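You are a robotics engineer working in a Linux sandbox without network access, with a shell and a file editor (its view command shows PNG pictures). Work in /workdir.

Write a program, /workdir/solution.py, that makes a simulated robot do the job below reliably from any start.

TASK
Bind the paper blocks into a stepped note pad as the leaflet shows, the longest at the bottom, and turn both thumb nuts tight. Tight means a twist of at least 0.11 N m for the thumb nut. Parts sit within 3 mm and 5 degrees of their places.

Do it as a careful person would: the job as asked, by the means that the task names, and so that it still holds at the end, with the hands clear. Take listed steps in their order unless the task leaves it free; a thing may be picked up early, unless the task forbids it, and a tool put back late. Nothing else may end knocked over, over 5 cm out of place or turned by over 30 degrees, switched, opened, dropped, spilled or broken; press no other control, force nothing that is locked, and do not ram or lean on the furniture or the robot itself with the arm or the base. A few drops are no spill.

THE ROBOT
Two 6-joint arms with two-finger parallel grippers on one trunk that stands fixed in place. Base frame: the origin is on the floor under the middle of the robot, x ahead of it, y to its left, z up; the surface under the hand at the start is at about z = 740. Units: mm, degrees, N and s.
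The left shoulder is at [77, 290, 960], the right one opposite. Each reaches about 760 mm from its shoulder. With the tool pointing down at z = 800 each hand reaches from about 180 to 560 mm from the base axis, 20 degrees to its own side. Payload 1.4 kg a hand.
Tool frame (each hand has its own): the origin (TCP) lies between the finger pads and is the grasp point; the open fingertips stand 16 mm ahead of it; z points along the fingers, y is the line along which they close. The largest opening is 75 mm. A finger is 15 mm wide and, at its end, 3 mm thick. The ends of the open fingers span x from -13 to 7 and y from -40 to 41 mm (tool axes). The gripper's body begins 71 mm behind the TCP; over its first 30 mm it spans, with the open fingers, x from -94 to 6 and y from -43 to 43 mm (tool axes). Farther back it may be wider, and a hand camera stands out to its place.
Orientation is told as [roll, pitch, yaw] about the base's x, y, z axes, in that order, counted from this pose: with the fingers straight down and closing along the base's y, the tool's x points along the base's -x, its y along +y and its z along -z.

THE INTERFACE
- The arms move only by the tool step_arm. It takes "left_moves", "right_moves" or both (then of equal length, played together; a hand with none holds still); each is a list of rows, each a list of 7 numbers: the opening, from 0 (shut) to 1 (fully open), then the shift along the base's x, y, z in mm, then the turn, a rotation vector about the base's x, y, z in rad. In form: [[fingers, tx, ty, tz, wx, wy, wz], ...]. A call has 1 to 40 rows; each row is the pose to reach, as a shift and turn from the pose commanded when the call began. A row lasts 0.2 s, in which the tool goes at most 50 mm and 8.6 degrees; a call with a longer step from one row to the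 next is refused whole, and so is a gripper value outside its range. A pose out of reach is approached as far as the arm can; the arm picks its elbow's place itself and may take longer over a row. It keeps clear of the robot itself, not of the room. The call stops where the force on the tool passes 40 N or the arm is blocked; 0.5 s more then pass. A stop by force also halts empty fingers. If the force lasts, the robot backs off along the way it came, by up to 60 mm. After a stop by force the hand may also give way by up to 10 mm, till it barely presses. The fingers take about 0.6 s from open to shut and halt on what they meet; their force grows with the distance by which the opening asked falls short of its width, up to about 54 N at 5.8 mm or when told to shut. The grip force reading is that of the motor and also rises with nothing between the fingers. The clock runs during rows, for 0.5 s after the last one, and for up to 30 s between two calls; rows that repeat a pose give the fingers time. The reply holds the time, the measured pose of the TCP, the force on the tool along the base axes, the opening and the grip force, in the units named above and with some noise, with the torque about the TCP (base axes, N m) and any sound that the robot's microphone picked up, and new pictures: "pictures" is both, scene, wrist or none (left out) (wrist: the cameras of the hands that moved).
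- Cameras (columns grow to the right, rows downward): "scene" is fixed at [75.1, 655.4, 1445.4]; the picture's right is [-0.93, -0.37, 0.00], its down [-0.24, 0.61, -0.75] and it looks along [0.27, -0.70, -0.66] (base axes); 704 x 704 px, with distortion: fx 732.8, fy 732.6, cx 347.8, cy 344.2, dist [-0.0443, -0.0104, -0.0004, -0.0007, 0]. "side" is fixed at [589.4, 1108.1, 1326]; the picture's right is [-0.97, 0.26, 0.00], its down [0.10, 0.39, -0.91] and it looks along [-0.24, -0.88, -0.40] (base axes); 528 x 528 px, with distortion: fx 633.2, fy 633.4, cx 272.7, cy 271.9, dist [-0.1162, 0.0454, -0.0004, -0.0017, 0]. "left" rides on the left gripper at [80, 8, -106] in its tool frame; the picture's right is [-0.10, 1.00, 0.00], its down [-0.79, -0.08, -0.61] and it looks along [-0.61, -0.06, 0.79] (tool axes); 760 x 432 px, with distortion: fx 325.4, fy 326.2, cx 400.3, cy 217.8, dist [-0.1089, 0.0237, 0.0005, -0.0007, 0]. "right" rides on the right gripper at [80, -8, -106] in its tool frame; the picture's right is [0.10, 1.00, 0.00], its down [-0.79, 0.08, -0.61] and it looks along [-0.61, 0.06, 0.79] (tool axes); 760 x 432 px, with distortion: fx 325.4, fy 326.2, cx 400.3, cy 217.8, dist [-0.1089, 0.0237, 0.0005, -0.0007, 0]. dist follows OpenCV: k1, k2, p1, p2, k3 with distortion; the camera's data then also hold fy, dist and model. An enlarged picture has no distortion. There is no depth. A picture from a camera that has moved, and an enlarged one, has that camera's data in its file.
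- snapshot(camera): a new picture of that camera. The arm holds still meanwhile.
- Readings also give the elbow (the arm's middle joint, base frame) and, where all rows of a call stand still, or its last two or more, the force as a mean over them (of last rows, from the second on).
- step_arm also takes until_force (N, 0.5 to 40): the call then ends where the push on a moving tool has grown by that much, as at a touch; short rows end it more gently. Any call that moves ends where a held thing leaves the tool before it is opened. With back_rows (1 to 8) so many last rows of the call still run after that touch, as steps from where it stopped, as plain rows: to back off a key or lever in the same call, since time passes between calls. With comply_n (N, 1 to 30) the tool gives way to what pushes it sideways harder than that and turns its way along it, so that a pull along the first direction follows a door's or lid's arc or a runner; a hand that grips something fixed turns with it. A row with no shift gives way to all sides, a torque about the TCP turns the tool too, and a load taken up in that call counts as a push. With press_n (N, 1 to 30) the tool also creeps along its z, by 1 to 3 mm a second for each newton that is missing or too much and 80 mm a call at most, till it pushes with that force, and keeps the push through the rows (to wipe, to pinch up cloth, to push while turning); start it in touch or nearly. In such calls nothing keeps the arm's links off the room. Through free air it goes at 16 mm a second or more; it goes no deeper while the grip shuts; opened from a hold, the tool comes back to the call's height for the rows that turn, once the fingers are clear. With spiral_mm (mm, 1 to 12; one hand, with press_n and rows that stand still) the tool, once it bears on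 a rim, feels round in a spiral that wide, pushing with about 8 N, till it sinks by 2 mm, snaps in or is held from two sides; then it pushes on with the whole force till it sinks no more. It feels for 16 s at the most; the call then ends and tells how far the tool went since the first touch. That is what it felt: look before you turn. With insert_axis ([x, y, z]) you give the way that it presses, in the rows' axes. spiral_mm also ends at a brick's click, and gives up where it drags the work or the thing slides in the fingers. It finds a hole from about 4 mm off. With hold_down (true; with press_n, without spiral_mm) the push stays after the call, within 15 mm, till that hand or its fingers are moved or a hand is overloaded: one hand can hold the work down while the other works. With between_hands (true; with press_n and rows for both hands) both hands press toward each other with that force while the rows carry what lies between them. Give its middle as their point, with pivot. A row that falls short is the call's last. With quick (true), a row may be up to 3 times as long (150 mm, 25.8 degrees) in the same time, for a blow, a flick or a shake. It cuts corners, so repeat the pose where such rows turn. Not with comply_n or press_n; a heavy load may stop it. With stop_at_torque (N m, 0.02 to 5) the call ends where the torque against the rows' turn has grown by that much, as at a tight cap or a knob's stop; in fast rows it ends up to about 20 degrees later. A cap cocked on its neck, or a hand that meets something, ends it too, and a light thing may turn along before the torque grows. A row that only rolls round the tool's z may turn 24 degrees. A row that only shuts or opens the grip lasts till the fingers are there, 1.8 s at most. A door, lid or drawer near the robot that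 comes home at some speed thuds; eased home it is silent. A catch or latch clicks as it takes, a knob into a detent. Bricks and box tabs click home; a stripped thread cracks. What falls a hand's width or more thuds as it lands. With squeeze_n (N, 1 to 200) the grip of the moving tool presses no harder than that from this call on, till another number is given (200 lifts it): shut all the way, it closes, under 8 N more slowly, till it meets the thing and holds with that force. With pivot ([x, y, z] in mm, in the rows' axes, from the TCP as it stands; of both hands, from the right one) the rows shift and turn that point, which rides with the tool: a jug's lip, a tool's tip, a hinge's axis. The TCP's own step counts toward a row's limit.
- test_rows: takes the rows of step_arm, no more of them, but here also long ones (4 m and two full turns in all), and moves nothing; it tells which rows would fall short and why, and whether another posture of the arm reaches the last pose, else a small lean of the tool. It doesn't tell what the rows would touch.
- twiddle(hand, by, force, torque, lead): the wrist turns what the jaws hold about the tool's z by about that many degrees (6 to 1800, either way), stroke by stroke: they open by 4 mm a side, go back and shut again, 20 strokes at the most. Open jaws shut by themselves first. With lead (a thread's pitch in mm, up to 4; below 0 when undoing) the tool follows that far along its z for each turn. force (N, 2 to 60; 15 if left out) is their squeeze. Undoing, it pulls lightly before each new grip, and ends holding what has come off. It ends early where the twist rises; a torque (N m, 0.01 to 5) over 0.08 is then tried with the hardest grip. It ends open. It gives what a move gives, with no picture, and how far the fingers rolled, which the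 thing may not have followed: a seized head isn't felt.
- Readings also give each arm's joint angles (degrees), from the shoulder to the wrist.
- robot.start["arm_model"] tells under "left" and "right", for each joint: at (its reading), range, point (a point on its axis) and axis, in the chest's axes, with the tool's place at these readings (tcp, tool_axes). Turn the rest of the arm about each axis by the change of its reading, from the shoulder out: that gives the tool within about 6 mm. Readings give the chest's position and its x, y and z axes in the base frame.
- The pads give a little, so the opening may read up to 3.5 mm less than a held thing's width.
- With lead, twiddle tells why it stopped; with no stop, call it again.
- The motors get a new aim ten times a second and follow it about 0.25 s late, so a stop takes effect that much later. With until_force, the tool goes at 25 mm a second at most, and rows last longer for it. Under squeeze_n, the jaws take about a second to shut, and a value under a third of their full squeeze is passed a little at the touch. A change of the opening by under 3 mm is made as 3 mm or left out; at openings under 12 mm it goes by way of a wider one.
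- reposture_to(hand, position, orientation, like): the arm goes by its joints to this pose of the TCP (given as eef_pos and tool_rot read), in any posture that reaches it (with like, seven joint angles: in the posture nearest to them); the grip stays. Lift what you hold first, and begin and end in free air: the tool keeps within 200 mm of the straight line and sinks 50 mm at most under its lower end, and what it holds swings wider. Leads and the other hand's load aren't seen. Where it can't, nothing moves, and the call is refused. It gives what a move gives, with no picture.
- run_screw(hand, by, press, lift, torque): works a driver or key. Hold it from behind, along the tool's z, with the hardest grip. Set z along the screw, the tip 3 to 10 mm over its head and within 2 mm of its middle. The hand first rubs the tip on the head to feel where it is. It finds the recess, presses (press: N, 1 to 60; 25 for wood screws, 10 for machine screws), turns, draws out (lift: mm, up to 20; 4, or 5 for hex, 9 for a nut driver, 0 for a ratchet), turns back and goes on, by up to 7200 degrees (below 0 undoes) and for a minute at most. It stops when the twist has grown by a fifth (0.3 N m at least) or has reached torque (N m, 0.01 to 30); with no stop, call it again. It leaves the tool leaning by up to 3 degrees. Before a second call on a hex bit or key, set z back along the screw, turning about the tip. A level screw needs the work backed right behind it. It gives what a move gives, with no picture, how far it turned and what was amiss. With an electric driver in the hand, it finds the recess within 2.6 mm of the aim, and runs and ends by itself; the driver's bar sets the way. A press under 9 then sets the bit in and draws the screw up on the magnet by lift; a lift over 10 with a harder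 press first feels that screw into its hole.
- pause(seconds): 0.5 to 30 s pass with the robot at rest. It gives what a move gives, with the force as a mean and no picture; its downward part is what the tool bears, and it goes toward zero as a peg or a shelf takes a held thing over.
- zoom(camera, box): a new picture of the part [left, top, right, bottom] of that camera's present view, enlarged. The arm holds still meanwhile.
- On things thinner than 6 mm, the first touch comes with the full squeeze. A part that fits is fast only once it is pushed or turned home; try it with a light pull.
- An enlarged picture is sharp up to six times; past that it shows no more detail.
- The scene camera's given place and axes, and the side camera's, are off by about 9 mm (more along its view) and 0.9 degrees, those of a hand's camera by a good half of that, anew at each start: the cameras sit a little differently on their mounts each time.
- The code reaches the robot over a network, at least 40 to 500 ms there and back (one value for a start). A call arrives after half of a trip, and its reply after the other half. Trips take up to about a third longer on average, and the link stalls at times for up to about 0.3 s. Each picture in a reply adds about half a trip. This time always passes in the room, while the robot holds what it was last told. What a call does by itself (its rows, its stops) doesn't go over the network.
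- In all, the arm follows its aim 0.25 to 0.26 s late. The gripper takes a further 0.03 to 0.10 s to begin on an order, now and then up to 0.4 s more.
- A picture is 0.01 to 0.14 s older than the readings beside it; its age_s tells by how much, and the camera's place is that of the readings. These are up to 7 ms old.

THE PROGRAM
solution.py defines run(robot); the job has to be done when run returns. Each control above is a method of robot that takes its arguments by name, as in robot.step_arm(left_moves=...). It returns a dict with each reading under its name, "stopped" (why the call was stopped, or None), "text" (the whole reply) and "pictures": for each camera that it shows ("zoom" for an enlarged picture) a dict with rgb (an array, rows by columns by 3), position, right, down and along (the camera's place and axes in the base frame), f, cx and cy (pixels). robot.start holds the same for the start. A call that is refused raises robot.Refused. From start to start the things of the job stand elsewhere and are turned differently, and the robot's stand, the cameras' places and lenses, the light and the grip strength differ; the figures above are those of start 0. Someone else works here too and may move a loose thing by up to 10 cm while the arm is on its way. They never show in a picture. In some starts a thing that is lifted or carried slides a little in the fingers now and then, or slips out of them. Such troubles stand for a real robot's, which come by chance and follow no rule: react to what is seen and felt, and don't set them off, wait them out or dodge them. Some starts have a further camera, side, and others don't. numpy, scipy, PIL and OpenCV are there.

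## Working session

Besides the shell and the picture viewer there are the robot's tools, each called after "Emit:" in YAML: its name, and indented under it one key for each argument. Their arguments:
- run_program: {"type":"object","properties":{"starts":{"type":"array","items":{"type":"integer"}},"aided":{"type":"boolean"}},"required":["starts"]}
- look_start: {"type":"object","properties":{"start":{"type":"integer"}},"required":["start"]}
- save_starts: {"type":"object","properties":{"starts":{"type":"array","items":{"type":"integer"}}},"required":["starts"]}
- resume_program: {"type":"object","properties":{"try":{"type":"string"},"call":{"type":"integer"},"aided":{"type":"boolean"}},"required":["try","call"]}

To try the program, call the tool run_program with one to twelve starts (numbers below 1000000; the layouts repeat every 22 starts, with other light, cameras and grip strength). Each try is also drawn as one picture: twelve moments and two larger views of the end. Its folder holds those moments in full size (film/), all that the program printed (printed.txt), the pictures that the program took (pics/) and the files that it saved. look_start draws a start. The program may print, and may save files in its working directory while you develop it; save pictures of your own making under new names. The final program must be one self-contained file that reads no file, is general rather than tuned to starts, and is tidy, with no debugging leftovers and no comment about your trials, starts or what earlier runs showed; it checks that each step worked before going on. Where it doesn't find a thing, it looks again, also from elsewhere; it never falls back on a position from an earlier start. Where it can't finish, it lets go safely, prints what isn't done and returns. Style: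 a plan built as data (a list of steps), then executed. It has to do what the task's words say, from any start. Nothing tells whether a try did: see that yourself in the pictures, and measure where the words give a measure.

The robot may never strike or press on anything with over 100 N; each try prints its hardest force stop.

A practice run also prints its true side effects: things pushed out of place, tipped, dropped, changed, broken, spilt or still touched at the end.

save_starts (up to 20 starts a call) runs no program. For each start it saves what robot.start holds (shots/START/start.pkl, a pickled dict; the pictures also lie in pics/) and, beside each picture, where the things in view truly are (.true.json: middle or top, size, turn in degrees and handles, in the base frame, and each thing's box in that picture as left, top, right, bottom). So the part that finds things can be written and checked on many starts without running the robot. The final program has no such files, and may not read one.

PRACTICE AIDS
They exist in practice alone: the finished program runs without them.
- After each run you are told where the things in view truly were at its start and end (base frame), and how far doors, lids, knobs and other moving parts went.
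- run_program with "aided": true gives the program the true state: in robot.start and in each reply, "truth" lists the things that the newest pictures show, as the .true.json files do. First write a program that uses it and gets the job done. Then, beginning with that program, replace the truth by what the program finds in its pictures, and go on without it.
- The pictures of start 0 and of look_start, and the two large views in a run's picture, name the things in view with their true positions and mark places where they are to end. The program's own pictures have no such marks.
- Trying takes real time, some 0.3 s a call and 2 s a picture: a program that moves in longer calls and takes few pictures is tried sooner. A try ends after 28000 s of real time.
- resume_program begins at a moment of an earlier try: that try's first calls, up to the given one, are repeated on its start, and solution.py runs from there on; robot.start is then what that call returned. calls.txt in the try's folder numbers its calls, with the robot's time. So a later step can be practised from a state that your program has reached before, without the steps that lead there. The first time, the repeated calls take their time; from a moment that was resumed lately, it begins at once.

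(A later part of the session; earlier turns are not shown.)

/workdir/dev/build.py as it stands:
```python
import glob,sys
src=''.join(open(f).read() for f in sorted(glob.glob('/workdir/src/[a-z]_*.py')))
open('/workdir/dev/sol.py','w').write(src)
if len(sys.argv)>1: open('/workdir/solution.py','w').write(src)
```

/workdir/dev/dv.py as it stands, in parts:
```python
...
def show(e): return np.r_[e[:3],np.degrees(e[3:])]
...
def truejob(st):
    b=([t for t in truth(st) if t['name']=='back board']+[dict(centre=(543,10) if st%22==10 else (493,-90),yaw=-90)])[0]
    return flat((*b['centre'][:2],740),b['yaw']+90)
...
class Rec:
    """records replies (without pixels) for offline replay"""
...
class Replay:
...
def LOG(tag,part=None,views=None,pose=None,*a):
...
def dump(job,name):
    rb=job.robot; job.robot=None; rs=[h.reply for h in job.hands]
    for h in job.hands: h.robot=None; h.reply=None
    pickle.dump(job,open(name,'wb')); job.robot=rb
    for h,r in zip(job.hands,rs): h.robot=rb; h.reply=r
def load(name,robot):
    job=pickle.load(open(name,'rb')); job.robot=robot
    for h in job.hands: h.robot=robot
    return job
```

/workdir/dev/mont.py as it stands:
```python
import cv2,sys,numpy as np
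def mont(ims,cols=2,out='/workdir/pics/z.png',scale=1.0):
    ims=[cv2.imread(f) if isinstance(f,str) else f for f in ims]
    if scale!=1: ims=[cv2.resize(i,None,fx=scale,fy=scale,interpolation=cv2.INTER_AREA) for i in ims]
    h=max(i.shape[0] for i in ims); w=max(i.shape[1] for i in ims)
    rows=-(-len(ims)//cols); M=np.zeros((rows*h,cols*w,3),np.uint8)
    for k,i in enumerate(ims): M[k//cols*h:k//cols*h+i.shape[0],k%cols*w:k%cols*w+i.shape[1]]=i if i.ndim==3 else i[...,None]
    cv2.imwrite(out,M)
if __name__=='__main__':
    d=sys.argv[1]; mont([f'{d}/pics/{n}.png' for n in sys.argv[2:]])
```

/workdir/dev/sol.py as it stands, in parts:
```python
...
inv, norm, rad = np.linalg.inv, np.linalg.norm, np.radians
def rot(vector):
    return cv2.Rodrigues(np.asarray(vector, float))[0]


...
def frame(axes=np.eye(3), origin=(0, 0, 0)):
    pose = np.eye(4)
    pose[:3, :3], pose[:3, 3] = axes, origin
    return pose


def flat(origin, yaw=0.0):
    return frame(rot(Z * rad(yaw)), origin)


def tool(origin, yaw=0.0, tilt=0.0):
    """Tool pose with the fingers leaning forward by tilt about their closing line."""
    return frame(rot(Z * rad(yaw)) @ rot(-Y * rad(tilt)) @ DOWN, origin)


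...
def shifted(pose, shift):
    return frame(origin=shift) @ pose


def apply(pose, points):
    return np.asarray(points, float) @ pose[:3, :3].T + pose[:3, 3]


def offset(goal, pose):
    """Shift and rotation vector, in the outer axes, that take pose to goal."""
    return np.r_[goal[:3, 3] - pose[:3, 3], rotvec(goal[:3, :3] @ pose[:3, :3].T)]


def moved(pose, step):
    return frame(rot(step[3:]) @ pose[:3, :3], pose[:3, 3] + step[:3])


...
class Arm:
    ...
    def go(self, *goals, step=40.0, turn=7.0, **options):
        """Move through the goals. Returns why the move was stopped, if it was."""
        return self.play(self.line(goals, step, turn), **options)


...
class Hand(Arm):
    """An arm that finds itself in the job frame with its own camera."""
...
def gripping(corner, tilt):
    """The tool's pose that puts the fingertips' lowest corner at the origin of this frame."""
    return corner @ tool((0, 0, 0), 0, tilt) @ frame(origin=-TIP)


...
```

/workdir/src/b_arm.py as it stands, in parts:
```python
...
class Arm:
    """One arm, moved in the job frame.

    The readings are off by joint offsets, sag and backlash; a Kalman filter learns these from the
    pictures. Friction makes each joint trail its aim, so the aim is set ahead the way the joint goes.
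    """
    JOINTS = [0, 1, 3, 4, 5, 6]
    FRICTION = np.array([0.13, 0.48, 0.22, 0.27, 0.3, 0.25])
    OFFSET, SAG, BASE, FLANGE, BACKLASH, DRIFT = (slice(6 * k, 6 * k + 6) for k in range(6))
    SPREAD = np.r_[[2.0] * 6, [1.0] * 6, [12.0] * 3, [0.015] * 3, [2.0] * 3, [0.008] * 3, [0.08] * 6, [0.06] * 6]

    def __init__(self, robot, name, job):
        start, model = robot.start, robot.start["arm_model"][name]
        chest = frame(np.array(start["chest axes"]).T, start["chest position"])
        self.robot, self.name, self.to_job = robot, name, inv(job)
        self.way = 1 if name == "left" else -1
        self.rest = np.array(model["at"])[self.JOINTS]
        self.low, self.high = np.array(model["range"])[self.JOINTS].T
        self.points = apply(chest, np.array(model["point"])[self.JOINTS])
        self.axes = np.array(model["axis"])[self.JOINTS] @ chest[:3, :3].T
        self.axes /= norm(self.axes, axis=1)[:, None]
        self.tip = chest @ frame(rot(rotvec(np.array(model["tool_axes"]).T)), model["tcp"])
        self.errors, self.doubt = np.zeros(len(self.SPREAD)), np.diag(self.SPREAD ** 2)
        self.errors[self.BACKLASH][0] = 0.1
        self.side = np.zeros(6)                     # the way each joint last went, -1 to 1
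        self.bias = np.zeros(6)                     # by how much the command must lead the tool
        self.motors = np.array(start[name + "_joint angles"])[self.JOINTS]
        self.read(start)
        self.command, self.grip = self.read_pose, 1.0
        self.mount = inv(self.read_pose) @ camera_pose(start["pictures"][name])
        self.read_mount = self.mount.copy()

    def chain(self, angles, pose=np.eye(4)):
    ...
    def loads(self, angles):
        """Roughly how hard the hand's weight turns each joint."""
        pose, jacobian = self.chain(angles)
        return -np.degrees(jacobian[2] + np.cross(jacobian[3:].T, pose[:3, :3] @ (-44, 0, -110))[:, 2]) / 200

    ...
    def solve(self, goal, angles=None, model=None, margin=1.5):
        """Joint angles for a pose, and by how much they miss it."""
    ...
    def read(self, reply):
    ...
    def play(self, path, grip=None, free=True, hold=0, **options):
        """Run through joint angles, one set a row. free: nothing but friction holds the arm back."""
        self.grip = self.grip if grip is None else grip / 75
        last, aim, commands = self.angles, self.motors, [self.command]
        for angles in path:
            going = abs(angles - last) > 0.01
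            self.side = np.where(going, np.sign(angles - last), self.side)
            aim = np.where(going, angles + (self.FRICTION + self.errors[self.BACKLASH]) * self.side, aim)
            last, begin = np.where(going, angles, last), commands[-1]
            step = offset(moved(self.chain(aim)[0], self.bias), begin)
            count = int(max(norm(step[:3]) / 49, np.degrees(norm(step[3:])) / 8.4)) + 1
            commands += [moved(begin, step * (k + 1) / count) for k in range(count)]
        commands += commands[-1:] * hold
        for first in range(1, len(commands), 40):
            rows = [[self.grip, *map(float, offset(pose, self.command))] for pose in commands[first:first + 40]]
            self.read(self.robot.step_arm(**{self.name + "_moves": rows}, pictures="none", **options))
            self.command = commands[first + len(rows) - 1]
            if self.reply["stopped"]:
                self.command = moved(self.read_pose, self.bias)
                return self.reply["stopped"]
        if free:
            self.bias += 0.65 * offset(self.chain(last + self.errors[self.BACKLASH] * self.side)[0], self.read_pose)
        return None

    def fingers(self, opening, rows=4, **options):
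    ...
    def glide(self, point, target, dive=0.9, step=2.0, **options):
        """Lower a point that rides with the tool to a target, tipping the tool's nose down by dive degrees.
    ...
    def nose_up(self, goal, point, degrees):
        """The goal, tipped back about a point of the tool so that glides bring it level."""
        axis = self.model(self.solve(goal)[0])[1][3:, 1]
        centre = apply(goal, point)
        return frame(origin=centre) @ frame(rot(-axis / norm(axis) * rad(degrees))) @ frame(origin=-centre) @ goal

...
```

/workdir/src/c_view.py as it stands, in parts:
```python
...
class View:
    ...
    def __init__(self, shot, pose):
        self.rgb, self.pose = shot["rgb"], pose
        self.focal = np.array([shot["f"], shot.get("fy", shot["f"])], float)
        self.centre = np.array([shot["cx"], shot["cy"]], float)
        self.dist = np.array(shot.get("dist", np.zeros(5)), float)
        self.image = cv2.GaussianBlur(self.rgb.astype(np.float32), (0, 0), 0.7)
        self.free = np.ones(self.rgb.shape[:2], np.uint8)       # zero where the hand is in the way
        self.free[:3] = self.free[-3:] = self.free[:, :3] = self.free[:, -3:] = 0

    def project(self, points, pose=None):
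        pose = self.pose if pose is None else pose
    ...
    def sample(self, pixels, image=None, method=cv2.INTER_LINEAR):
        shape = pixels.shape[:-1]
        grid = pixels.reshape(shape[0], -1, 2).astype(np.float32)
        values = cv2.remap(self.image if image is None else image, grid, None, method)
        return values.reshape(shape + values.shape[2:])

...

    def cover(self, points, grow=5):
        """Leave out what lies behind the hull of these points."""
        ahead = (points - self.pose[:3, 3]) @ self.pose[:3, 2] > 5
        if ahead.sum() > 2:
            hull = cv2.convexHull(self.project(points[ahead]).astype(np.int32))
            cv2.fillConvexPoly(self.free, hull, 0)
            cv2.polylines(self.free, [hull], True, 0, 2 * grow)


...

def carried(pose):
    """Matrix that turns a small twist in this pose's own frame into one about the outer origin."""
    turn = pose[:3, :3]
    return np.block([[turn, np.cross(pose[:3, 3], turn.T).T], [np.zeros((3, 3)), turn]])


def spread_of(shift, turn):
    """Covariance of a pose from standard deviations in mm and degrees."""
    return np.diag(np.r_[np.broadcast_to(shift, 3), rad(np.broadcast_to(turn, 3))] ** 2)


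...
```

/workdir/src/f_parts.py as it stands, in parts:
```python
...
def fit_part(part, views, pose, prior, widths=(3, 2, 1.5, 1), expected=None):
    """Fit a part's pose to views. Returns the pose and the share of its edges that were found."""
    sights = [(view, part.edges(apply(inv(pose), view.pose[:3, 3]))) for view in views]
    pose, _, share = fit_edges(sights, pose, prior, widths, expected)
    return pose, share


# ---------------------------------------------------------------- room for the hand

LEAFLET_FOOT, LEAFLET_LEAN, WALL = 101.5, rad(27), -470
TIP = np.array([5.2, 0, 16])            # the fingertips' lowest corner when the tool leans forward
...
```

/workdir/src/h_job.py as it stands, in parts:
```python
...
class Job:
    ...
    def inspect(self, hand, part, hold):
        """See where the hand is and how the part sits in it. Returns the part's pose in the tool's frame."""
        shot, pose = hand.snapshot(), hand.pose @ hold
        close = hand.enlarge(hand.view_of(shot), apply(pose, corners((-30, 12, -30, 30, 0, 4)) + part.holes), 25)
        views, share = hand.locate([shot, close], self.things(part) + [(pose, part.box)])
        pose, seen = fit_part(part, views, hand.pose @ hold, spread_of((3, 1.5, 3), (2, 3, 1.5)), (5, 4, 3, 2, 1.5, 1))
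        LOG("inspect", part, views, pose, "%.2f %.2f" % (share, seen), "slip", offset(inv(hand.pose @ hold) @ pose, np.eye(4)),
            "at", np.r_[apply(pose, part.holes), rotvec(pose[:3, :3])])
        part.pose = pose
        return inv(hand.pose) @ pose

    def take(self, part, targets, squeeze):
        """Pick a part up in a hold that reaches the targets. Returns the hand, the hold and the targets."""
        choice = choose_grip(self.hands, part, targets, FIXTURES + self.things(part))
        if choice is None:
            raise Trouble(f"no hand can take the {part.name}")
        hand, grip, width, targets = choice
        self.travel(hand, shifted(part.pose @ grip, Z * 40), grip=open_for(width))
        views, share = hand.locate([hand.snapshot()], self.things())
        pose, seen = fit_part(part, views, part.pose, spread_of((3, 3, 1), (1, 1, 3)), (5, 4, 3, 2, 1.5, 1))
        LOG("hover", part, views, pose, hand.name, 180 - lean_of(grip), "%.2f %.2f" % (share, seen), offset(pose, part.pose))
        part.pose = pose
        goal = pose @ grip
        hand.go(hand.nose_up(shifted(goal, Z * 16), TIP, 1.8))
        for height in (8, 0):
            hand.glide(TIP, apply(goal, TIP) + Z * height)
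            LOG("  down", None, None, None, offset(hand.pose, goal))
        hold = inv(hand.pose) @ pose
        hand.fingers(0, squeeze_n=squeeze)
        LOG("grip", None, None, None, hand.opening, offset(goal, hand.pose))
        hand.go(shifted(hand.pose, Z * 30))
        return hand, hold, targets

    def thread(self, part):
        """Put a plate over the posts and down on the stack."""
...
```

View /workdir/pics/z.png

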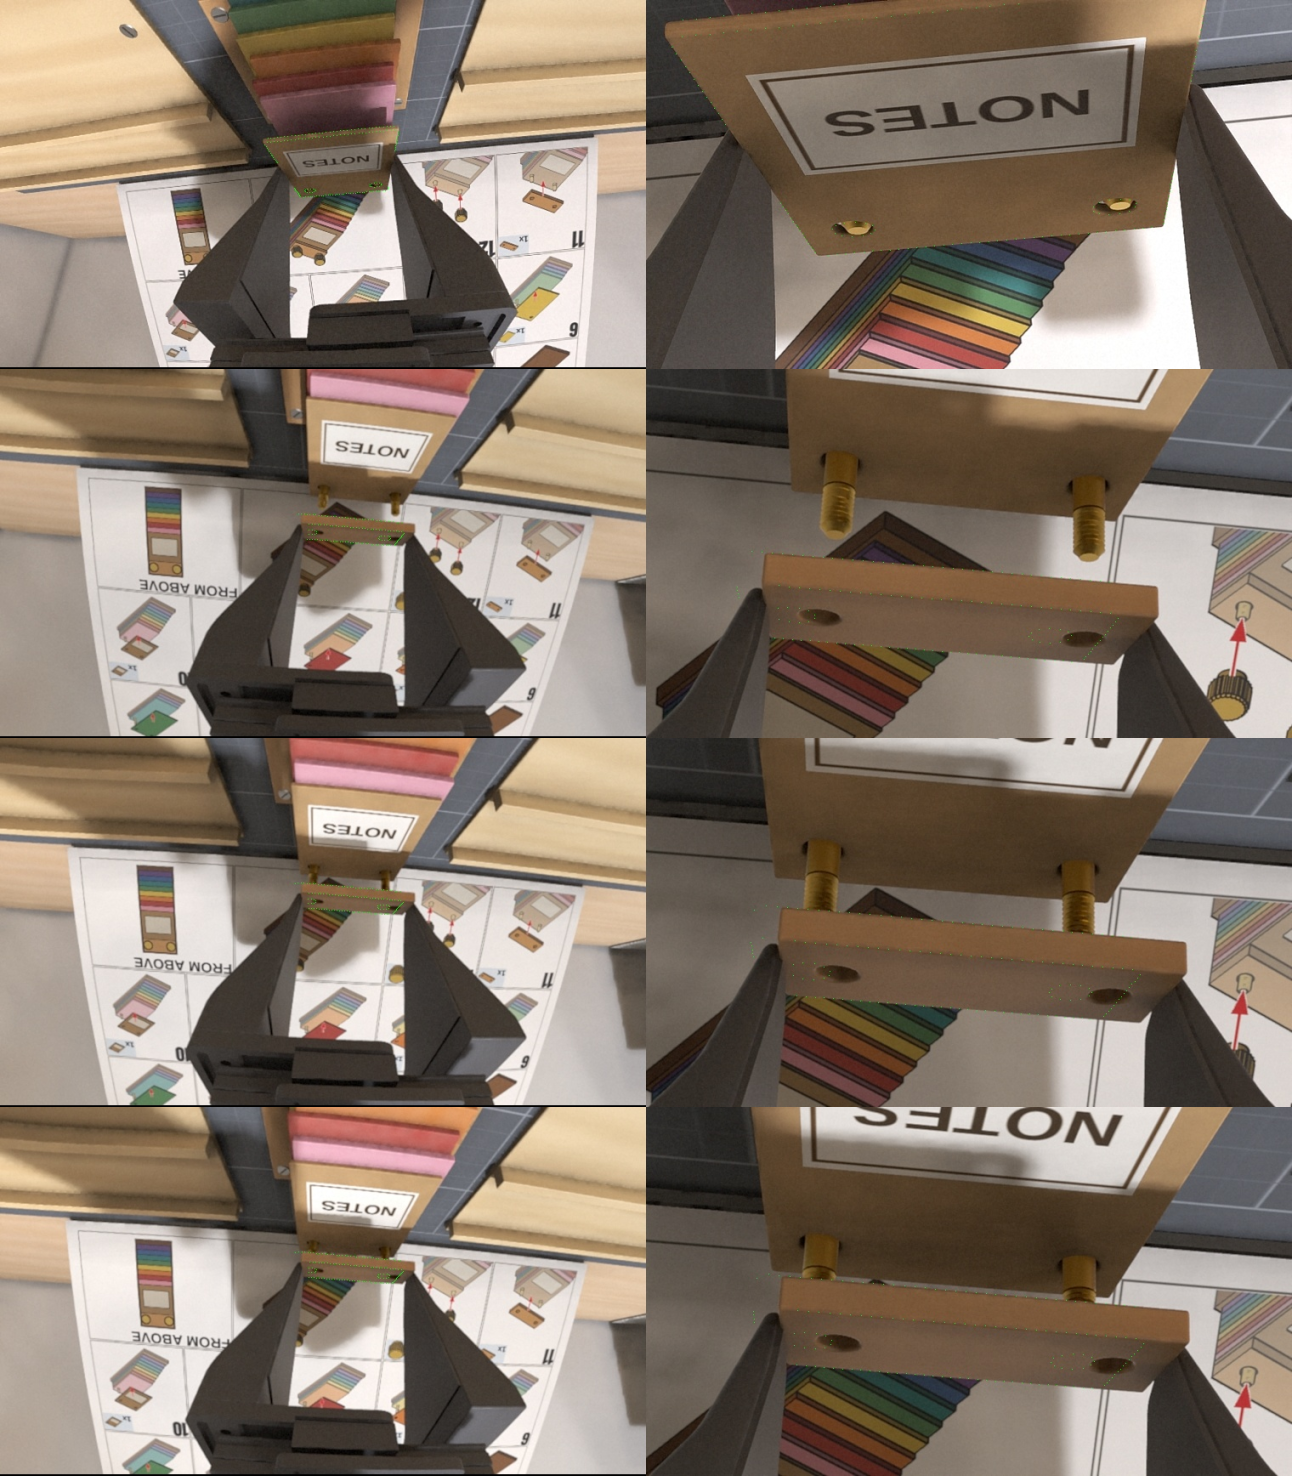

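```bash
cd /workdir; cat > dev/n3.py <<'E'
from dv import *
def series(run,name):
    r=Replay(run); h=Hand(r,name,np.eye(4)); cmd=h.read_pose.copy(); aim=h.motors.copy(); out=[]; side=np.zeros(6)
    for n,k,q in r.log:
        if n!='step_arm' or name+'_moves' not in k: continue
        rows=np.array(k[name+'_moves']); m0=h.motors.copy(); h.read(q)
        if abs(rows[:,1:]).max()==0: continue
        A=[aim]
        for row in rows: A.append(h.solve(moved(cmd,row[1:]),A[-1],h.chain)[0])
        cmd=moved(cmd,rows[-1,1:]); A=np.array(A); aim=A[-1]
        # how far each joint's aim went monotonically at the end
        run_=np.zeros(6)
        for j in range(6):
            d=A[-1,j]-A[:,j]; s=0; 
            for v in d[::-1]:
                if s==0 and abs(v)>.05: s=np.sign(v)
                if s and v*s<run_[j]*s-.3: break
                if v*s>run_[j]*s: run_[j]=v
        out.append(dict(cmd=cmd,aim=aim,m=h.motors.copy(),dm=h.motors-m0,run=run_,pose=h.read_pose,J=h.chain(h.motors)[1],load=h.loads(h.motors),n=len(rows),size=norm(rows[-1,1:4])))
    return out
if __name__=='__main__':
  for name in('left','right'):
    S=series('019_start1',name); print(name,len(S))
    for s in S[8:50]: print('%2d %3.0f q3 %3.0f'%(s['n'],s['size'],s['m'][2]),'run',np.array2string(s['run'],precision=1),'lag',s['aim']-s['m'],'cart',show(offset(s['cmd'],s['pose']))[:3])
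    break
E
cd dev; python3 n3.py
```

```text
left 67
 8 105 q3  61 run [12.3  9.4  2.  -3.   3.3 11.5] lag [ 0.09  0.48 -0.23 -0.18  0.23  0.18] cart [ 0.47 -0.61 -2.93]
 3   9 q3  66 run [-0.6 -3.6  5.1 -5.  -0.9 -0.7] lag [ 0.08 -0.77  0.28 -0.3   0.12  0.08] cart [ 1.29 -1.36  5.27]
 4  11 q3  65 run [ 0.5  2.1 -1.8  1.6  0.1  0.1] lag [ 0.28  0.14 -0.43  0.32  0.05  0.19] cart [-0.85 -2.37  0.68]
 4   3 q3  62 run [ 0.2  1.6 -2.3  1.8  0.1  0. ] lag [ 0.32  0.08 -0.11  0.24  0.17  0.13] cart [-1.85 -1.62 -0.21]
 6   8 q3  61 run [ 0.1  1.4 -1.   0.4  0.   0. ] lag [ 0.32  0.48 -0.25  0.12  0.14  0.08] cart [-1.8  -1.64 -2.92]
 8  29 q3  64 run [ 0.2  1.8  3.5 -5.9  0.8  0.6] lag [ 0.18 -0.    0.72 -0.73  0.42  0.16] cart [-1.05  0.19 -2.96]
 5  60 q3  61 run [-0.3 -4.9 -4.7  8.7 -0.5 -0.3] lag [ 0.03 -0.47 -0.61  0.57 -0.13 -0.15] cart [ 1.11 -1.46  6.55]
15 419 q3 111 run [-44.4 -59.8  -1.   26.8   0.9 -43.3] lag [-0.28 -0.43 -0.11  0.47 -0.01 -0.51] cart [-1.77  1.04  2.12]
13 350 q3  86 run [ 22.2  49.1   2.  -46.7   5.3  20.5] lag [ 0.28  0.41  0.08 -0.2   0.43  0.41] cart [-1.   -1.21 -3.42]
 4  24 q3  91 run [ 0.1  1.3  4.5 -7.7  0.3  0.4] lag [ 0.22  0.38  0.27 -0.36  0.36  0.34] cart [-1.61 -0.65 -3.92]
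 6   7 q3  89 run [-0.5  1.6 -1.7  1.1 -0.3 -0.2] lag [-0.11  0.54 -0.29  0.04 -0.06  0.08] cart [ 0.05  0.68 -2.99]
 6   8 q3  87 run [-0.2  1.8 -1.4  0.6  0.   0. ] lag [-0.1   0.04  0.56 -0.38  0.03 -0.07] cart [-1.99  1.47 -2.58]
 4  37 q3  86 run [ 0.2 -4.1 -1.7  5.   0.   0.1] lag [-0.01 -0.89  0.18 -0.13  0.01 -0.07] cart [ 1.99 -0.23  6.29]
10 186 q3  59 run [21.8 15.8  2.2 -3.3  8.3 21.1] lag [-0.04  0.09  0.58 -0.44  0.43  0.38] cart [-0.31  1.85 -3.33]
 3  10 q3  65 run [-0.7 -3.8  5.5 -4.8 -0.9 -0.1] lag [-0.03 -1.3   0.9  -1.05 -0.01  0.27] cart [ 2.66 -1.68  7.65]
 3  10 q3  62 run [ 0.5  2.8 -3.5  2.9  0.2 -0.2] lag [ 0.29  0.29  0.24 -0.06  0.15  0.17] cart [-2.7  -0.94 -3.69]
 7  11 q3  63 run [ 0.1  0.9  0.9 -1.2  0.   0. ] lag [ 0.07  0.26 -0.12  0.01 -0.07  0.05] cart [-0.57 -0.63 -1.68]
 5   6 q3  60 run [-0.4  1.8 -2.7  1.9  0.1  0. ] lag [-0.01  0.25 -0.22  0.24  0.07  0.12] cart [-0.31  0.49 -1.25]
 5  19 q3  62 run [ 0.4  0.8  2.7 -4.  -0.4  0.3] lag [ 0.19  0.31  0.73 -0.98 -0.1   0.28] cart [-1.91 -1.38 -5.61]
 5  59 q3  59 run [-0.6 -4.9 -4.3  8.6 -0.3 -0.5] lag [-0.07 -0.31 -0.59  0.57 -0.09  0.02] cart [ 1.25 -0.42  5.3 ]
14 428 q3 111 run [-43.4 -59.8  -0.8  30.1   0.9 -41.4] lag [-0.09 -0.39  0.31 -0.13  0.02 -0.05] cart [-0.96  0.26  0.  ]
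12 309 q3 120 run [ 41.4  29.4   1.9 -60.8  13.6  37.9] lag [ 0.37  0.42  0.62 -0.66  0.54  0.63] cart [-2.77  0.25 -4.5 ]
 4  24 q3 124 run [ 0.2  2.6  4.  -8.7  0.1 -0.7] lag [ 0.16  0.26  0.61 -0.77  0.06 -0.01] cart [-2.23  0.39 -3.21]
 5   6 q3 123 run [-0.1  1.7 -1.4  0.8 -0.2  0.3] lag [-0.11  0.1   0.28 -0.32 -0.2   0.22] cart [-0.83  0.47 -1.41]
 5   8 q3 122 run [-0.4  1.7 -1.   0.2  0.   0. ] lag [-0.17  0.25 -0.09 -0.27 -0.18 -0.03] cart [ 1.07  0.07 -0.98]
 4  36 q3 121 run [ 0.  -5.9 -1.4  6.3 -0.5 -0.2] lag [-0.16 -0.28 -0.41  0.13 -0.36 -0.17] cart [ 2.68 -1.49  3.19]
10 165 q3  58 run [ 2.8 37.6  2.2 -3.3  2.3  4. ] lag [ 0.09  0.13  0.82 -0.95  0.38  0.21] cart [-0.38  0.48 -4.53]
 3   9 q3  65 run [-0.6 -3.7  5.6 -5.1 -1.1 -0.9] lag [-0.05 -0.34 -0.18 -0.17  0.03 -0.11] cart [ 2.42 -0.9   4.11]
 4  13 q3  63 run [ 0.5  2.4 -2.1  1.7  0.2  0.2] lag [ 0.11  0.24  0.16 -0.23  0.14  0.02] cart [-0.79 -0.23 -2.7 ]
 4   4 q3  62 run [-0.1  1.3 -1.9  1.5  0.   0. ] lag [ 0.06  0.67 -0.61  0.58  0.17  0.1 ] cart [-0.96  0.44 -3.28]
 6   9 q3  60 run [ 0.   1.4 -0.9  0.3  0.   0. ] lag [ 0.13  0.37  0.21 -0.12  0.2   0.06] cart [-1.76  0.43 -4.21]
 4  12 q3  61 run [ 0.2  0.9  1.3 -2.3  0.8  0.4] lag [ 0.03  0.27  0.29 -0.46  0.44  0.21] cart [ 0.07  1.   -3.39]
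 5  60 q3  56 run [-0.4 -4.4 -5.3  9.  -0.5 -0.3] lag [-0.06 -0.98  0.58 -0.01  0.01  0.04] cart [-0.14  0.72  5.82]
15 436 q3 112 run [-43.3 -61.2  -0.7  30.9   0.9 -40.8] lag [-0.05 -0.43 -0.36  0.7   0.14  0.05] cart [-1.49  0.29  3.2 ]
13 339 q3  89 run [ 11.2  47.9   1.9 -51.5   1.6  10.1] lag [ 0.13  0.2   0.74 -0.98  0.29  0.11] cart [-1.11 -0.32 -4.28]
 4  26 q3  97 run [ -0.5   0.4   7.3 -11.3   0.2  -0.1] lag [0.07 0.1  0.05 0.07 0.16 0.05] cart [-0.94 -0.12 -1.14]
 4   7 q3  95 run [ 0.6  1.4 -1.8  1.4 -0.2  0. ] lag [ 0.2   0.44 -0.28  0.49  0.11  0.03] cart [-1.65 -1.3  -2.72]
 7  10 q3  94 run [-0.6  1.5 -0.6 -0.7 -0.1  0. ] lag [-0.03  0.04  0.16 -0.07 -0.03 -0.1 ] cart [-0.94  0.28 -0.98]
 4  37 q3  93 run [ 0.2 -4.6 -1.5  5.5  0.   0.1] lag [ 0.13 -0.88  0.39 -0.25  0.11 -0.02] cart [ 1.05 -0.77  5.35]
12 274 q3  60 run [33.  19.1  2.1 -3.3 14.5 30.7] lag [ 0.12 -0.15  1.21 -1.09  0.52  0.28] cart [-0.93  0.92 -3.83]
 4   9 q3  69 run [ 0.1 -5.1  8.5 -7.9  0.7 -1.1] lag [ 0.11 -0.87  0.71 -0.62  0.41 -0.14] cart [ 0.91 -0.32  4.84]
 4  13 q3  67 run [-0.1  2.3 -1.9  1.6 -0.3  0.2] lag [ 0.06  0.14 -0.13  0.18 -0.01 -0.03] cart [-0.7  -0.26 -0.75]
```

```bash
cd /workdir; python3 - <<'E'
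s=open('src/b_arm.py').read()
s=s.replace('''    pictures. Friction makes each joint trail its aim, so the aim is set ahead the way the joint goes.
''','''    pictures. Friction makes each joint trail its aim, so the aim is set ahead the way the joint goes;
    a second filter learns by how much.
''')
s=s.replace("    FRICTION = np.array([0.13, 0.48, 0.22, 0.27, 0.3, 0.25])\n","")
s=s.replace("        self.bias = np.zeros(6)                     # by how much the command must lead the tool\n",
'''        self.bias, self.friction = np.zeros(6), np.array([0.13, 0.5, 0.28, 0.3, 0.25, 0.25])
        self.lag_doubt = np.diag(np.r_[[4.0] * 3, [0.01] * 3, 0.3 * self.friction] ** 2)
''')
s=s.replace("self.FRICTION","self.friction")
s=s.replace('''            self.bias += 0.65 * offset(self.chain(last + self.errors[self.BACKLASH] * self.side)[0], self.read_pose)
        return None
''','''            self.learn_lag(last + self.errors[self.BACKLASH] * self.side, last - start)
        return None

    def learn_lag(self, wanted, change):
        """Learn from where the motors came to rest how far the command must lead them."""
        pose, jacobian = self.chain(wanted)
        slid = abs(change) > 0.1
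        slope = np.c_[np.eye(6), jacobian * self.side * slid]
        self.lag_doubt[:6, :6] += (0.02 + norm(change) / 60) * np.diag([0.6, 0.6, 1.5] + [0.002] * 3) ** 2
        noise = np.diag([0.8, 0.8, 1.2] + [0.002] * 3) ** 2 + jacobian * np.where(slid, 0.003, 1.0) @ jacobian.T
        gain = self.lag_doubt @ slope.T @ inv(slope @ self.lag_doubt @ slope.T + noise)
        step = gain @ offset(pose, self.read_pose)
        self.bias, self.friction = self.bias + step[:6], np.clip(self.friction + step[6:], 0.03, 1.5)
        self.lag_doubt -= gain @ slope @ self.lag_doubt
''')
s=s.replace("        last, aim, commands = self.angles, self.motors, [self.command]\n","        start = last = self.angles\n        aim, commands = self.motors, [self.command]\n")
open('src/b_arm.py','w').write(s)

s=open('src/c_view.py').read()
s=s.replace('''def carried(pose):''','''def edge_scores(view, edges, poses, blur):
    """How well the edges lie along the picture's own edges, for a body at each of many poses."""
    scores, field = [], view.directions(blur)
    for batch in np.array_split(np.array(poses), len(poses) // 500 + 1):
        at, ahead = (view.project(points @ batch[:, :3, :3].transpose(0, 2, 1) + batch[:, None, :3, 3])
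                     for points in (edges[:, :3], edges[:, :3] + 0.1 * edges[:, 3:6]))
        dx, dy = np.moveaxis(ahead - at, -1, 0)
        seen = view.sample(at, field)
        scores.append(((seen[..., 0] * (dy * dy - dx * dx) - seen[..., 1] * 2 * dx * dy) / (dx * dx + dy * dy + 1e-12)).mean(1))
    return np.concatenate(scores)


def carried(pose):''')
s=s.replace('''    def cover(self, points, grow=5):''','''    def directions(self, blur):
        """For each pixel, the direction across the edges near it (as a doubled angle) times their clearness."""
        if blur not in self.fields:
            logs = np.log(self.image + 20)
            dx, dy = (cv2.Sobel(logs, -1, k, 1 - k, scale=1 / 8) for k in (1, 0))
            field = np.dstack([(dx * dx - dy * dy).sum(2), (2 * dx * dy).sum(2)])
            field *= (self.free / ((dx * dx + dy * dy).sum(2) + 0.05 ** 2))[..., None]
            self.fields[blur] = cv2.GaussianBlur(field, (0, 0), blur)
        return self.fields[blur]

    def cover(self, points, grow=5):''')
s=s.replace("        self.free[:3] = self.free[-3:] = self.free[:, :3] = self.free[:, -3:] = 0\n","        self.free[:3] = self.free[-3:] = self.free[:, :3] = self.free[:, -3:] = 0\n        self.fields = {}\n")
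open('src/c_view.py','w').write(s)

s=open('src/f_parts.py').read()
s=s.replace('''# ---------------------------------------------------------------- room for the hand
''','''def fit_held(part, views, hand, hold, slack):
    """Fit a part that lies between the fingers and may have slid or tipped there by about slack (mm, degrees)."""
    tool_pose = views[0].pose @ inv(hand.mount)
    for view in views:
        view.pose = views[0].pose
    centred = hold.copy()
    centred[1, 3] = 0
    slides, tips = np.linspace(-slack, slack, 13), rad(np.linspace(-slack, slack, 7))
    poses = [tool_pose @ frame(rot(Y * tip), TIP + (x, 0, z)) @ shifted(centred, -TIP) for x in slides for z in slides for tip in tips]
    edges = part.edges(apply(inv(tool_pose @ hold), views[0].pose[:3, 3]))[::2]
    scores = sum(edge_scores(view, edges, poses, slack / 4 * (1 + 2 * k)) for k, view in enumerate(views))
    starts = [tool_pose @ centred] + [poses[k] for k in np.argsort(-scores)[:4]]
    axes = np.kron(np.eye(2), hold[:3, :3])
    prior = axes.T @ spread_of((slack, 0.6, slack), (1.2, slack, 1.2)) @ axes
    return max((fit_part(part, views, start, prior, (4, 3, 2, 1.5, 1)) for start in starts), key=lambda fit: fit[1])


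# ---------------------------------------------------------------- room for the hand
''')
open('src/f_parts.py','w').write(s)
s=open('src/h_job.py').read()
s=s.replace("pose, seen = fit_part(part, views, hand.pose @ hold, spread_of((3, 1.5, 3), (2, 3, 1.5)), (5, 4, 3, 2, 1.5, 1))","pose, seen = fit_held(part, views, hand, hold, 5)")
s=s.replace('''        for height in (8, 0):
            hand.glide(TIP, apply(goal, TIP) + Z * height)
''','''        for height in (7, 0, 0, 0):
            hand.glide(TIP, apply(goal, TIP) + Z * height, 0.9 if height else 0.6)
            LOG("  down", None, None, None, offset(hand.pose, goal))
            if (abs(apply(inv(pose), apply(hand.pose, TIP)) - apply(grip, TIP)) < (2.5, 2, 1)).all():
                break
''').replace('''                break
            LOG("  down", None, None, None, offset(hand.pose, goal))
''','''                break
''')
open('src/h_job.py','w').write(s)
E
python3 dev/build.py
cat > solution.py <<'E'
import sys; sys.path.insert(0,'/workdir/dev')
from dv import *
def run(robot):
    print(robot.start.keys())
    job=load('/workdir/runs/019_start1/stack.pkl',robot)
    for h in job.hands:
        h.friction=np.array([0.13, 0.5, 0.28, 0.3, 0.25, 0.25]); h.lag_doubt=np.diag(np.r_[[1.5] * 3, [0.003] * 3, 0.3 * h.friction] ** 2)
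    p=job.plates['binding bar']; p.pose=flat((34,5,34),1); job.level=34
    job.thread(p)
    dump(job,'stack.pkl')
E
tail -3 runs/019_start1/calls.txt | cut -c1-200
```

```text
257 354.9 s step_arm
258 356.6 s step_arm
259 356.9 s snapshot
```

Emit:
resume_program:
  try: "runs/019_start1"
  call: 259

```text
start 1: the program ran to its end; ended at 392 s after 25 calls; force stops 0; side effects: none; picture: runs/020_start1/film.png
truly, at the start (base frame, mm): purple paper block middle [522.0, 113.0, 755.0], turned -89.0 degrees; blue paper block middle [526.0, -175.0, 755.0], turned -91.0 degrees; teal paper block middle [530.0, -95.0, 755.0], turned -89.0 degrees; green paper block middle [534.0, 196.0, 755.0], turned -91.0 degrees; yellow paper block middle [538.0, -259.0, 755.0], turned -89.0 degrees; orange paper block middle [385.0, 115.0, 755.0], turned -91.0 degrees; red paper block middle [389.0, -176.0, 755.0], turned -89.0 degrees; pink paper block middle [551.0, 287.0, 755.0], turned -91.0 degrees; front cover middle [397.0, 196.0, 755.0], turned -89.0 degrees; binding bar middle [361.0, -16.0, 742.0], turned -143.0 degrees; thumb nut middle [315.0, 48.0, 747.0], turned -88.0 degrees; thumb nut middle [301.0, -56.0, 747.0], turned -61.0 degrees; green tape roll middle [455.0, 400.0, 747.0], turned -90.0 degrees; back board middle [493.0, 10.0, 763.0], turned -90.0 degrees; blue tape roll middle [390.0, 475.0, 747.0], turned -90.0 degrees; red tape roll middle [552.0, 400.0, 747.0], turned -90.0 degrees
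truly, at the end (base frame, mm): purple paper block middle [495.0, 12.0, 749.0], turned -90.0 degrees; blue paper block middle [500.0, 10.0, 752.0], turned -90.0 degrees; teal paper block middle [503.0, 11.0, 755.0], turned -90.0 degrees; green paper block middle [507.0, 11.0, 758.0], turned -90.0 degrees; yellow paper block middle [512.0, 10.0, 761.0], turned -90.0 degrees; orange paper block middle [516.0, 12.0, 764.0], turned -91.0 degrees; red paper block middle [520.0, 11.0, 767.0], turned -90.0 degrees; pink paper block middle [524.0, 11.0, 770.0], turned -91.0 degrees; front cover middle [528.0, 12.0, 773.0], turned -91.0 degrees; binding bar middle [557.0, 7.0, 784.0], turned -90.0 degrees; thumb nut middle [315.0, 48.0, 747.0], turned -88.0 degrees; thumb nut middle [301.0, -56.0, 747.0], turned -61.0 degrees; back board middle [493.0, 10.0, 763.0], turned -90.0 degrees; leaflet middle [691.0, 10.0, 873.0], turned -90.0 degrees; red tape roll middle [552.0, 400.0, 747.0], turned -90.0 degrees; green tape roll middle [455.0, 400.0, 747.0], turned -90.0 degrees
dict_keys(['stopped', 'text', 'time', 'left_eef_pos', 'left_tool_rot', 'left_wrist_force', 'left_torque', 'left_opening', 'left_finger_force', 'left_joint angles', 'left_elbow', 'right_eef_pos', 'right_tool_rot', 'right_wrist_force', 'right_torque', 'right_opening', 'right_finger_force', 'right_joint angles', 'right_elbow', 'chest position', 'chest axes', 'taken', 'pictures', 'arm_model'])
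```

```bash
cd /workdir; cat runs/020_start1/log.txt; python3 -c "
import sys; sys.path.insert(0,'dev')
from mont import mont
mont(['runs/020_start1/dbg/%03d.jpg'%k for k in (1,2,4,5,6)],cols=1,scale=0.75)"
```

```text
hover #1 bindin left 36.00 0.65 0.81 [ 0.1  0.2 -0.5  0.1 -0.3 -0. ]
  down   [-0.4  0.5  7.6 -0.3 -0.5 -0.4]
  down   [ 0.2  0.7  0.6  0.  -0.1 -0.3]
grip   55.40 [-1.2  0.2  0.2  0.1  0.   0.2]
inspect #2 bindin 0.65 0.82 slip [ 0.9  0.4  0.5 -0.1  0.2 -0.3] at [61.2  0.1 59.2 -0.1  0.1 -0.1]
  glide   [60.5 -0.3 55.3] 63.80
inspect #3 bindin 0.63 0.83 slip [ 0.3 -0.1  0.1 -0.1  0.  -0. ] at [61.1  0.2 55.5 -0.5 -0.6 -0.3]
  glide   [57.6 -1.3 48.9] 63.09
inspect #4 bindin 0.64 0.82 slip [-0.1  0.   0.3  0.1  0.1 -0. ] at [57.4 -1.2 49.   0.1  0.5 -0.6]
  glide   [60.8 -1.9 46.2] 61.07
inspect #5 bindin 0.62 0.82 slip [-0.1  0.1 -0.3  0.  -0.1  0. ] at [60.6 -2.3 46.3  0.2  0.5 -0.6]
placed #6 bindin 0.58 0.51 [ 1.4 -0.7  2.  -0.1  1.3 -1.3]
```

View /workdir/pics/z.png

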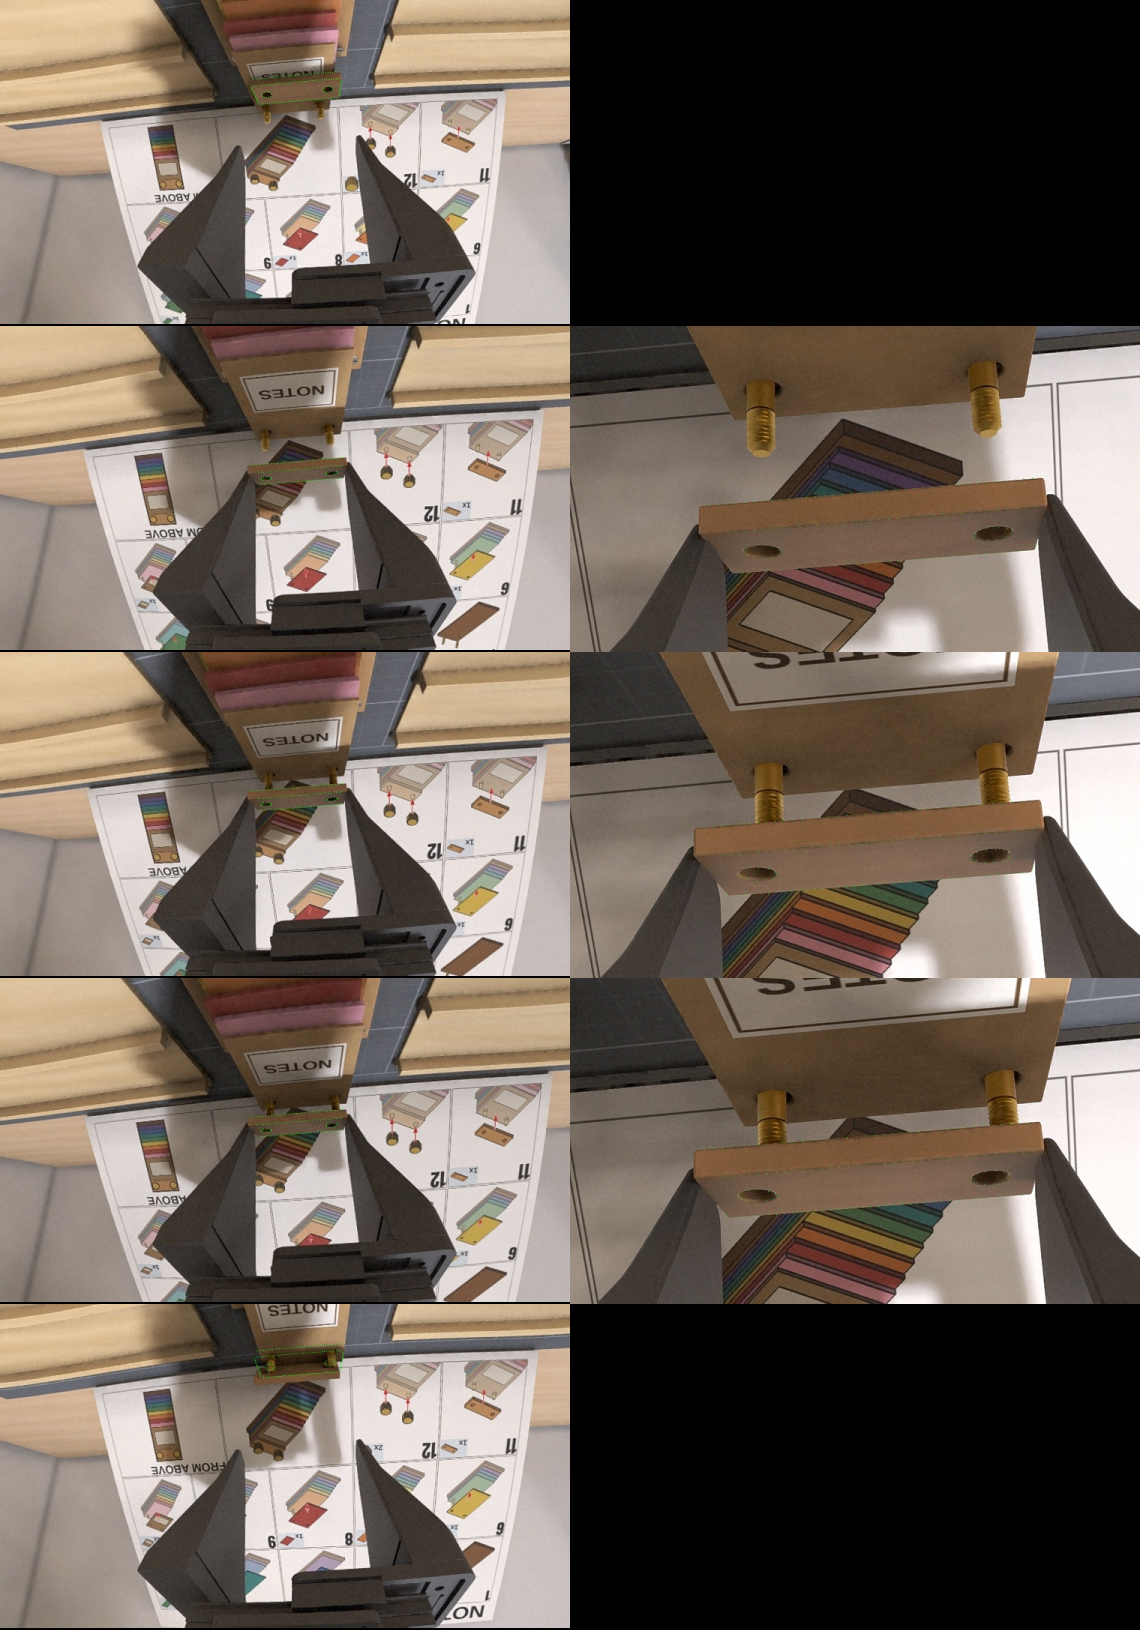

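```bash
cd /workdir; cat > solution.py <<'E'
import sys; sys.path.insert(0,'/workdir/dev')
from dv import *
def run(robot):
    job=truejob(1)
    L,R=Hand(robot,'left',job),Hand(robot,'right',job)
    R.go(tool((-200,-270,200))); h=L; log=[]
    def series(tag,make,**k):
        h.go(tool((-140,30,190),0,20)); h.go(tool((-125,40,175),0,20))
        cmd=h.command.copy(); E=[]; T=[]
        for i in range(17):
            rows=make(np.array([4,4,-4.,0,0,0]))
            r=robot.step_arm(left_moves=[[1.,*map(float,x)] for x in rows],pictures='none',**k); h.read(r)
            cmd=moved(cmd,rows[-1]); E.append(show(offset(h.read_pose,cmd))); T.append(r['time'])
        h.command=cmd; E=np.array(E[2:]); 
        D=E-np.polyval(np.polyfit(np.arange(15),E,1),np.arange(15)[:,None])
        print(tag,'mean',E.mean(0)[:3],'sd',D.std(0),'ac %.2f'%((D[1:,:3]*D[:-1,:3]).sum()/(D[:,:3]**2).sum()),'dt %.1f'%np.diff(T).mean())
    series('1row',lambda d:[d])
    series('1row+5hold',lambda d:[d]*6)
    series('10rows',lambda d:[d*(i+1)/10 for i in range(10)])
    series('40rows',lambda d:[d*(i+1)/40 for i in range(40)])
    series('ease',lambda d:[d*(1-.5**(i+1)) for i in range(12)])
    series('early',lambda d:[d*.5,d*.98]+[d*(.98+.02*(i+1)/10) for i in range(10)])
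    series('until',lambda d:[d*.5,d],until_force=30)
    series('comply',lambda d:[d*.5,d],comply_n=30)
    series('quick',lambda d:[d*.5,d],quick=True)
E
```

```text
(no output)
```

Emit:
run_program:
  starts: [1]

```text
start 1: the program ran to its end; ended at 439 s after 172 calls; force stops 0; side effects: none; picture: runs/021_start1/film.png
truly, at the start (base frame, mm): purple paper block middle [522.0, 113.0, 755.0], turned -89.0 degrees; blue paper block middle [526.0, -175.0, 755.0], turned -91.0 degrees; teal paper block middle [530.0, -95.0, 755.0], turned -89.0 degrees; green paper block middle [534.0, 196.0, 755.0], turned -91.0 degrees; yellow paper block middle [538.0, -259.0, 755.0], turned -89.0 degrees; orange paper block middle [385.0, 115.0, 755.0], turned -91.0 degrees; red paper block middle [389.0, -176.0, 755.0], turned -89.0 degrees; pink paper block middle [551.0, 287.0, 755.0], turned -91.0 degrees; front cover middle [397.0, 196.0, 755.0], turned -89.0 degrees; binding bar middle [361.0, -16.0, 742.0], turned -143.0 degrees; thumb nut middle [315.0, 48.0, 747.0], turned -88.0 degrees; thumb nut middle [301.0, -56.0, 747.0], turned -61.0 degrees; green tape roll middle [455.0, 400.0, 747.0], turned -90.0 degrees; back board middle [493.0, 10.0, 763.0], turned -90.0 degrees; blue tape roll middle [390.0, 475.0, 747.0], turned -90.0 degrees; red tape roll middle [552.0, 400.0, 747.0], turned -90.0 degrees
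truly, at the end (base frame, mm): purple paper block middle [522.0, 113.0, 755.0], turned -89.0 degrees; blue paper block middle [526.0, -175.0, 755.0], turned -91.0 degrees; teal paper block middle [530.0, -95.0, 755.0], turned -89.0 degrees; green paper block middle [534.0, 196.0, 755.0], turned -91.0 degrees; yellow paper block middle [538.0, -259.0, 755.0], turned -89.0 degrees; orange paper block middle [385.0, 115.0, 755.0], turned -91.0 degrees; red paper block middle [389.0, -176.0, 755.0], turned -89.0 degrees; pink paper block middle [551.0, 287.0, 755.0], turned -91.0 degrees; front cover middle [397.0, 196.0, 755.0], turned -89.0 degrees; binding bar middle [361.0, -16.0, 742.0], turned -143.0 degrees; thumb nut middle [315.0, 48.0, 747.0], turned -88.0 degrees; thumb nut middle [301.0, -56.0, 747.0], turned -61.0 degrees; back board middle [493.0, 10.0, 763.0], turned -90.0 degrees; leaflet middle [691.0, 10.0, 873.0], turned -90.0 degrees; green tape roll middle [455.0, 400.0, 747.0], turned -90.0 degrees; red tape roll middle [552.0, 400.0, 747.0], turned -90.0 degrees
1row mean [0.29 0.67 3.11] sd [0.53 0.52 0.8  0.06 0.1  0.01] ac 0.20 dt 0.9
1row+5hold mean [0.59 0.63 2.01] sd [0.58 0.98 0.48 0.06 0.09 0.02] ac 0.57 dt 1.9
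10rows mean [0.24 0.15 2.74] sd [0.55 0.78 0.81 0.07 0.13 0.03] ac -0.17 dt 2.7
40rows mean [0.06 0.46 2.1 ] sd [0.43 0.34 0.24 0.04 0.07 0.03] ac -0.04 dt 8.7
ease mean [0.09 0.13 2.4 ] sd [0.57 0.47 0.7  0.07 0.09 0.03] ac 0.06 dt 3.1
early mean [0.28 0.37 2.82] sd [0.51 0.5  0.73 0.06 0.09 0.04] ac 0.21 dt 3.1
until mean [0.8  0.32 2.94] sd [0.31 0.41 0.66 0.05 0.07 0.06] ac -0.10 dt 1.1
comply mean [0.64 0.53 1.77] sd [0.33 0.32 0.3  0.04 0.06 0.04] ac -0.24 dt 1.1
quick mean [0.83 0.72 2.21] sd [0.54 0.37 0.55 0.05 0.08 0.04] ac 0.31 dt 1.1
```

```bash
cd /workdir; cat > solution.py <<'E'
import sys; sys.path.insert(0,'/workdir/dev')
from dv import *
def run(robot):
    job=truejob(1); robot=Rec(robot)
    L,R=Hand(robot,'left',job),Hand(robot,'right',job)
    R.go(tool((-200,-270,200))); h=L
    seat=flat((59,0,100)); hold=inv(gripping(flat((-35,0,-4)),30)); point=hold[:3,3]
    rng=np.random.default_rng(0)
    V={'plain':{},'comply':dict(comply_n=30),'slow':dict(step=.3),'both':dict(step=.5,comply_n=30)}; E={k:[] for k in V}
    for i in range(10):
        for tag,k in V.items():
            d=np.r_[rng.normal(size=2)*2,0]
            h.go(shifted(seat@inv(hold),(-40,30,40)),h.nose_up(shifted(seat@inv(hold),Z*14+d),point,2.2)); e=[]
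            for z in (8,3,-1,-5):
                h.glide(point,seat[:3,3]+Z*z,0.7,**k); e.append(apply(h.pose,point)-seat[:3,3]-Z*z)
            E[tag].append(e)
    for tag in V: print(tag,'mean',np.mean(E[tag],0).ravel(),'\n      rms',np.sqrt(np.mean(np.square(E[tag]),0)).ravel())
    print(h.bias,h.friction)
E
```

```text
(no output)
```

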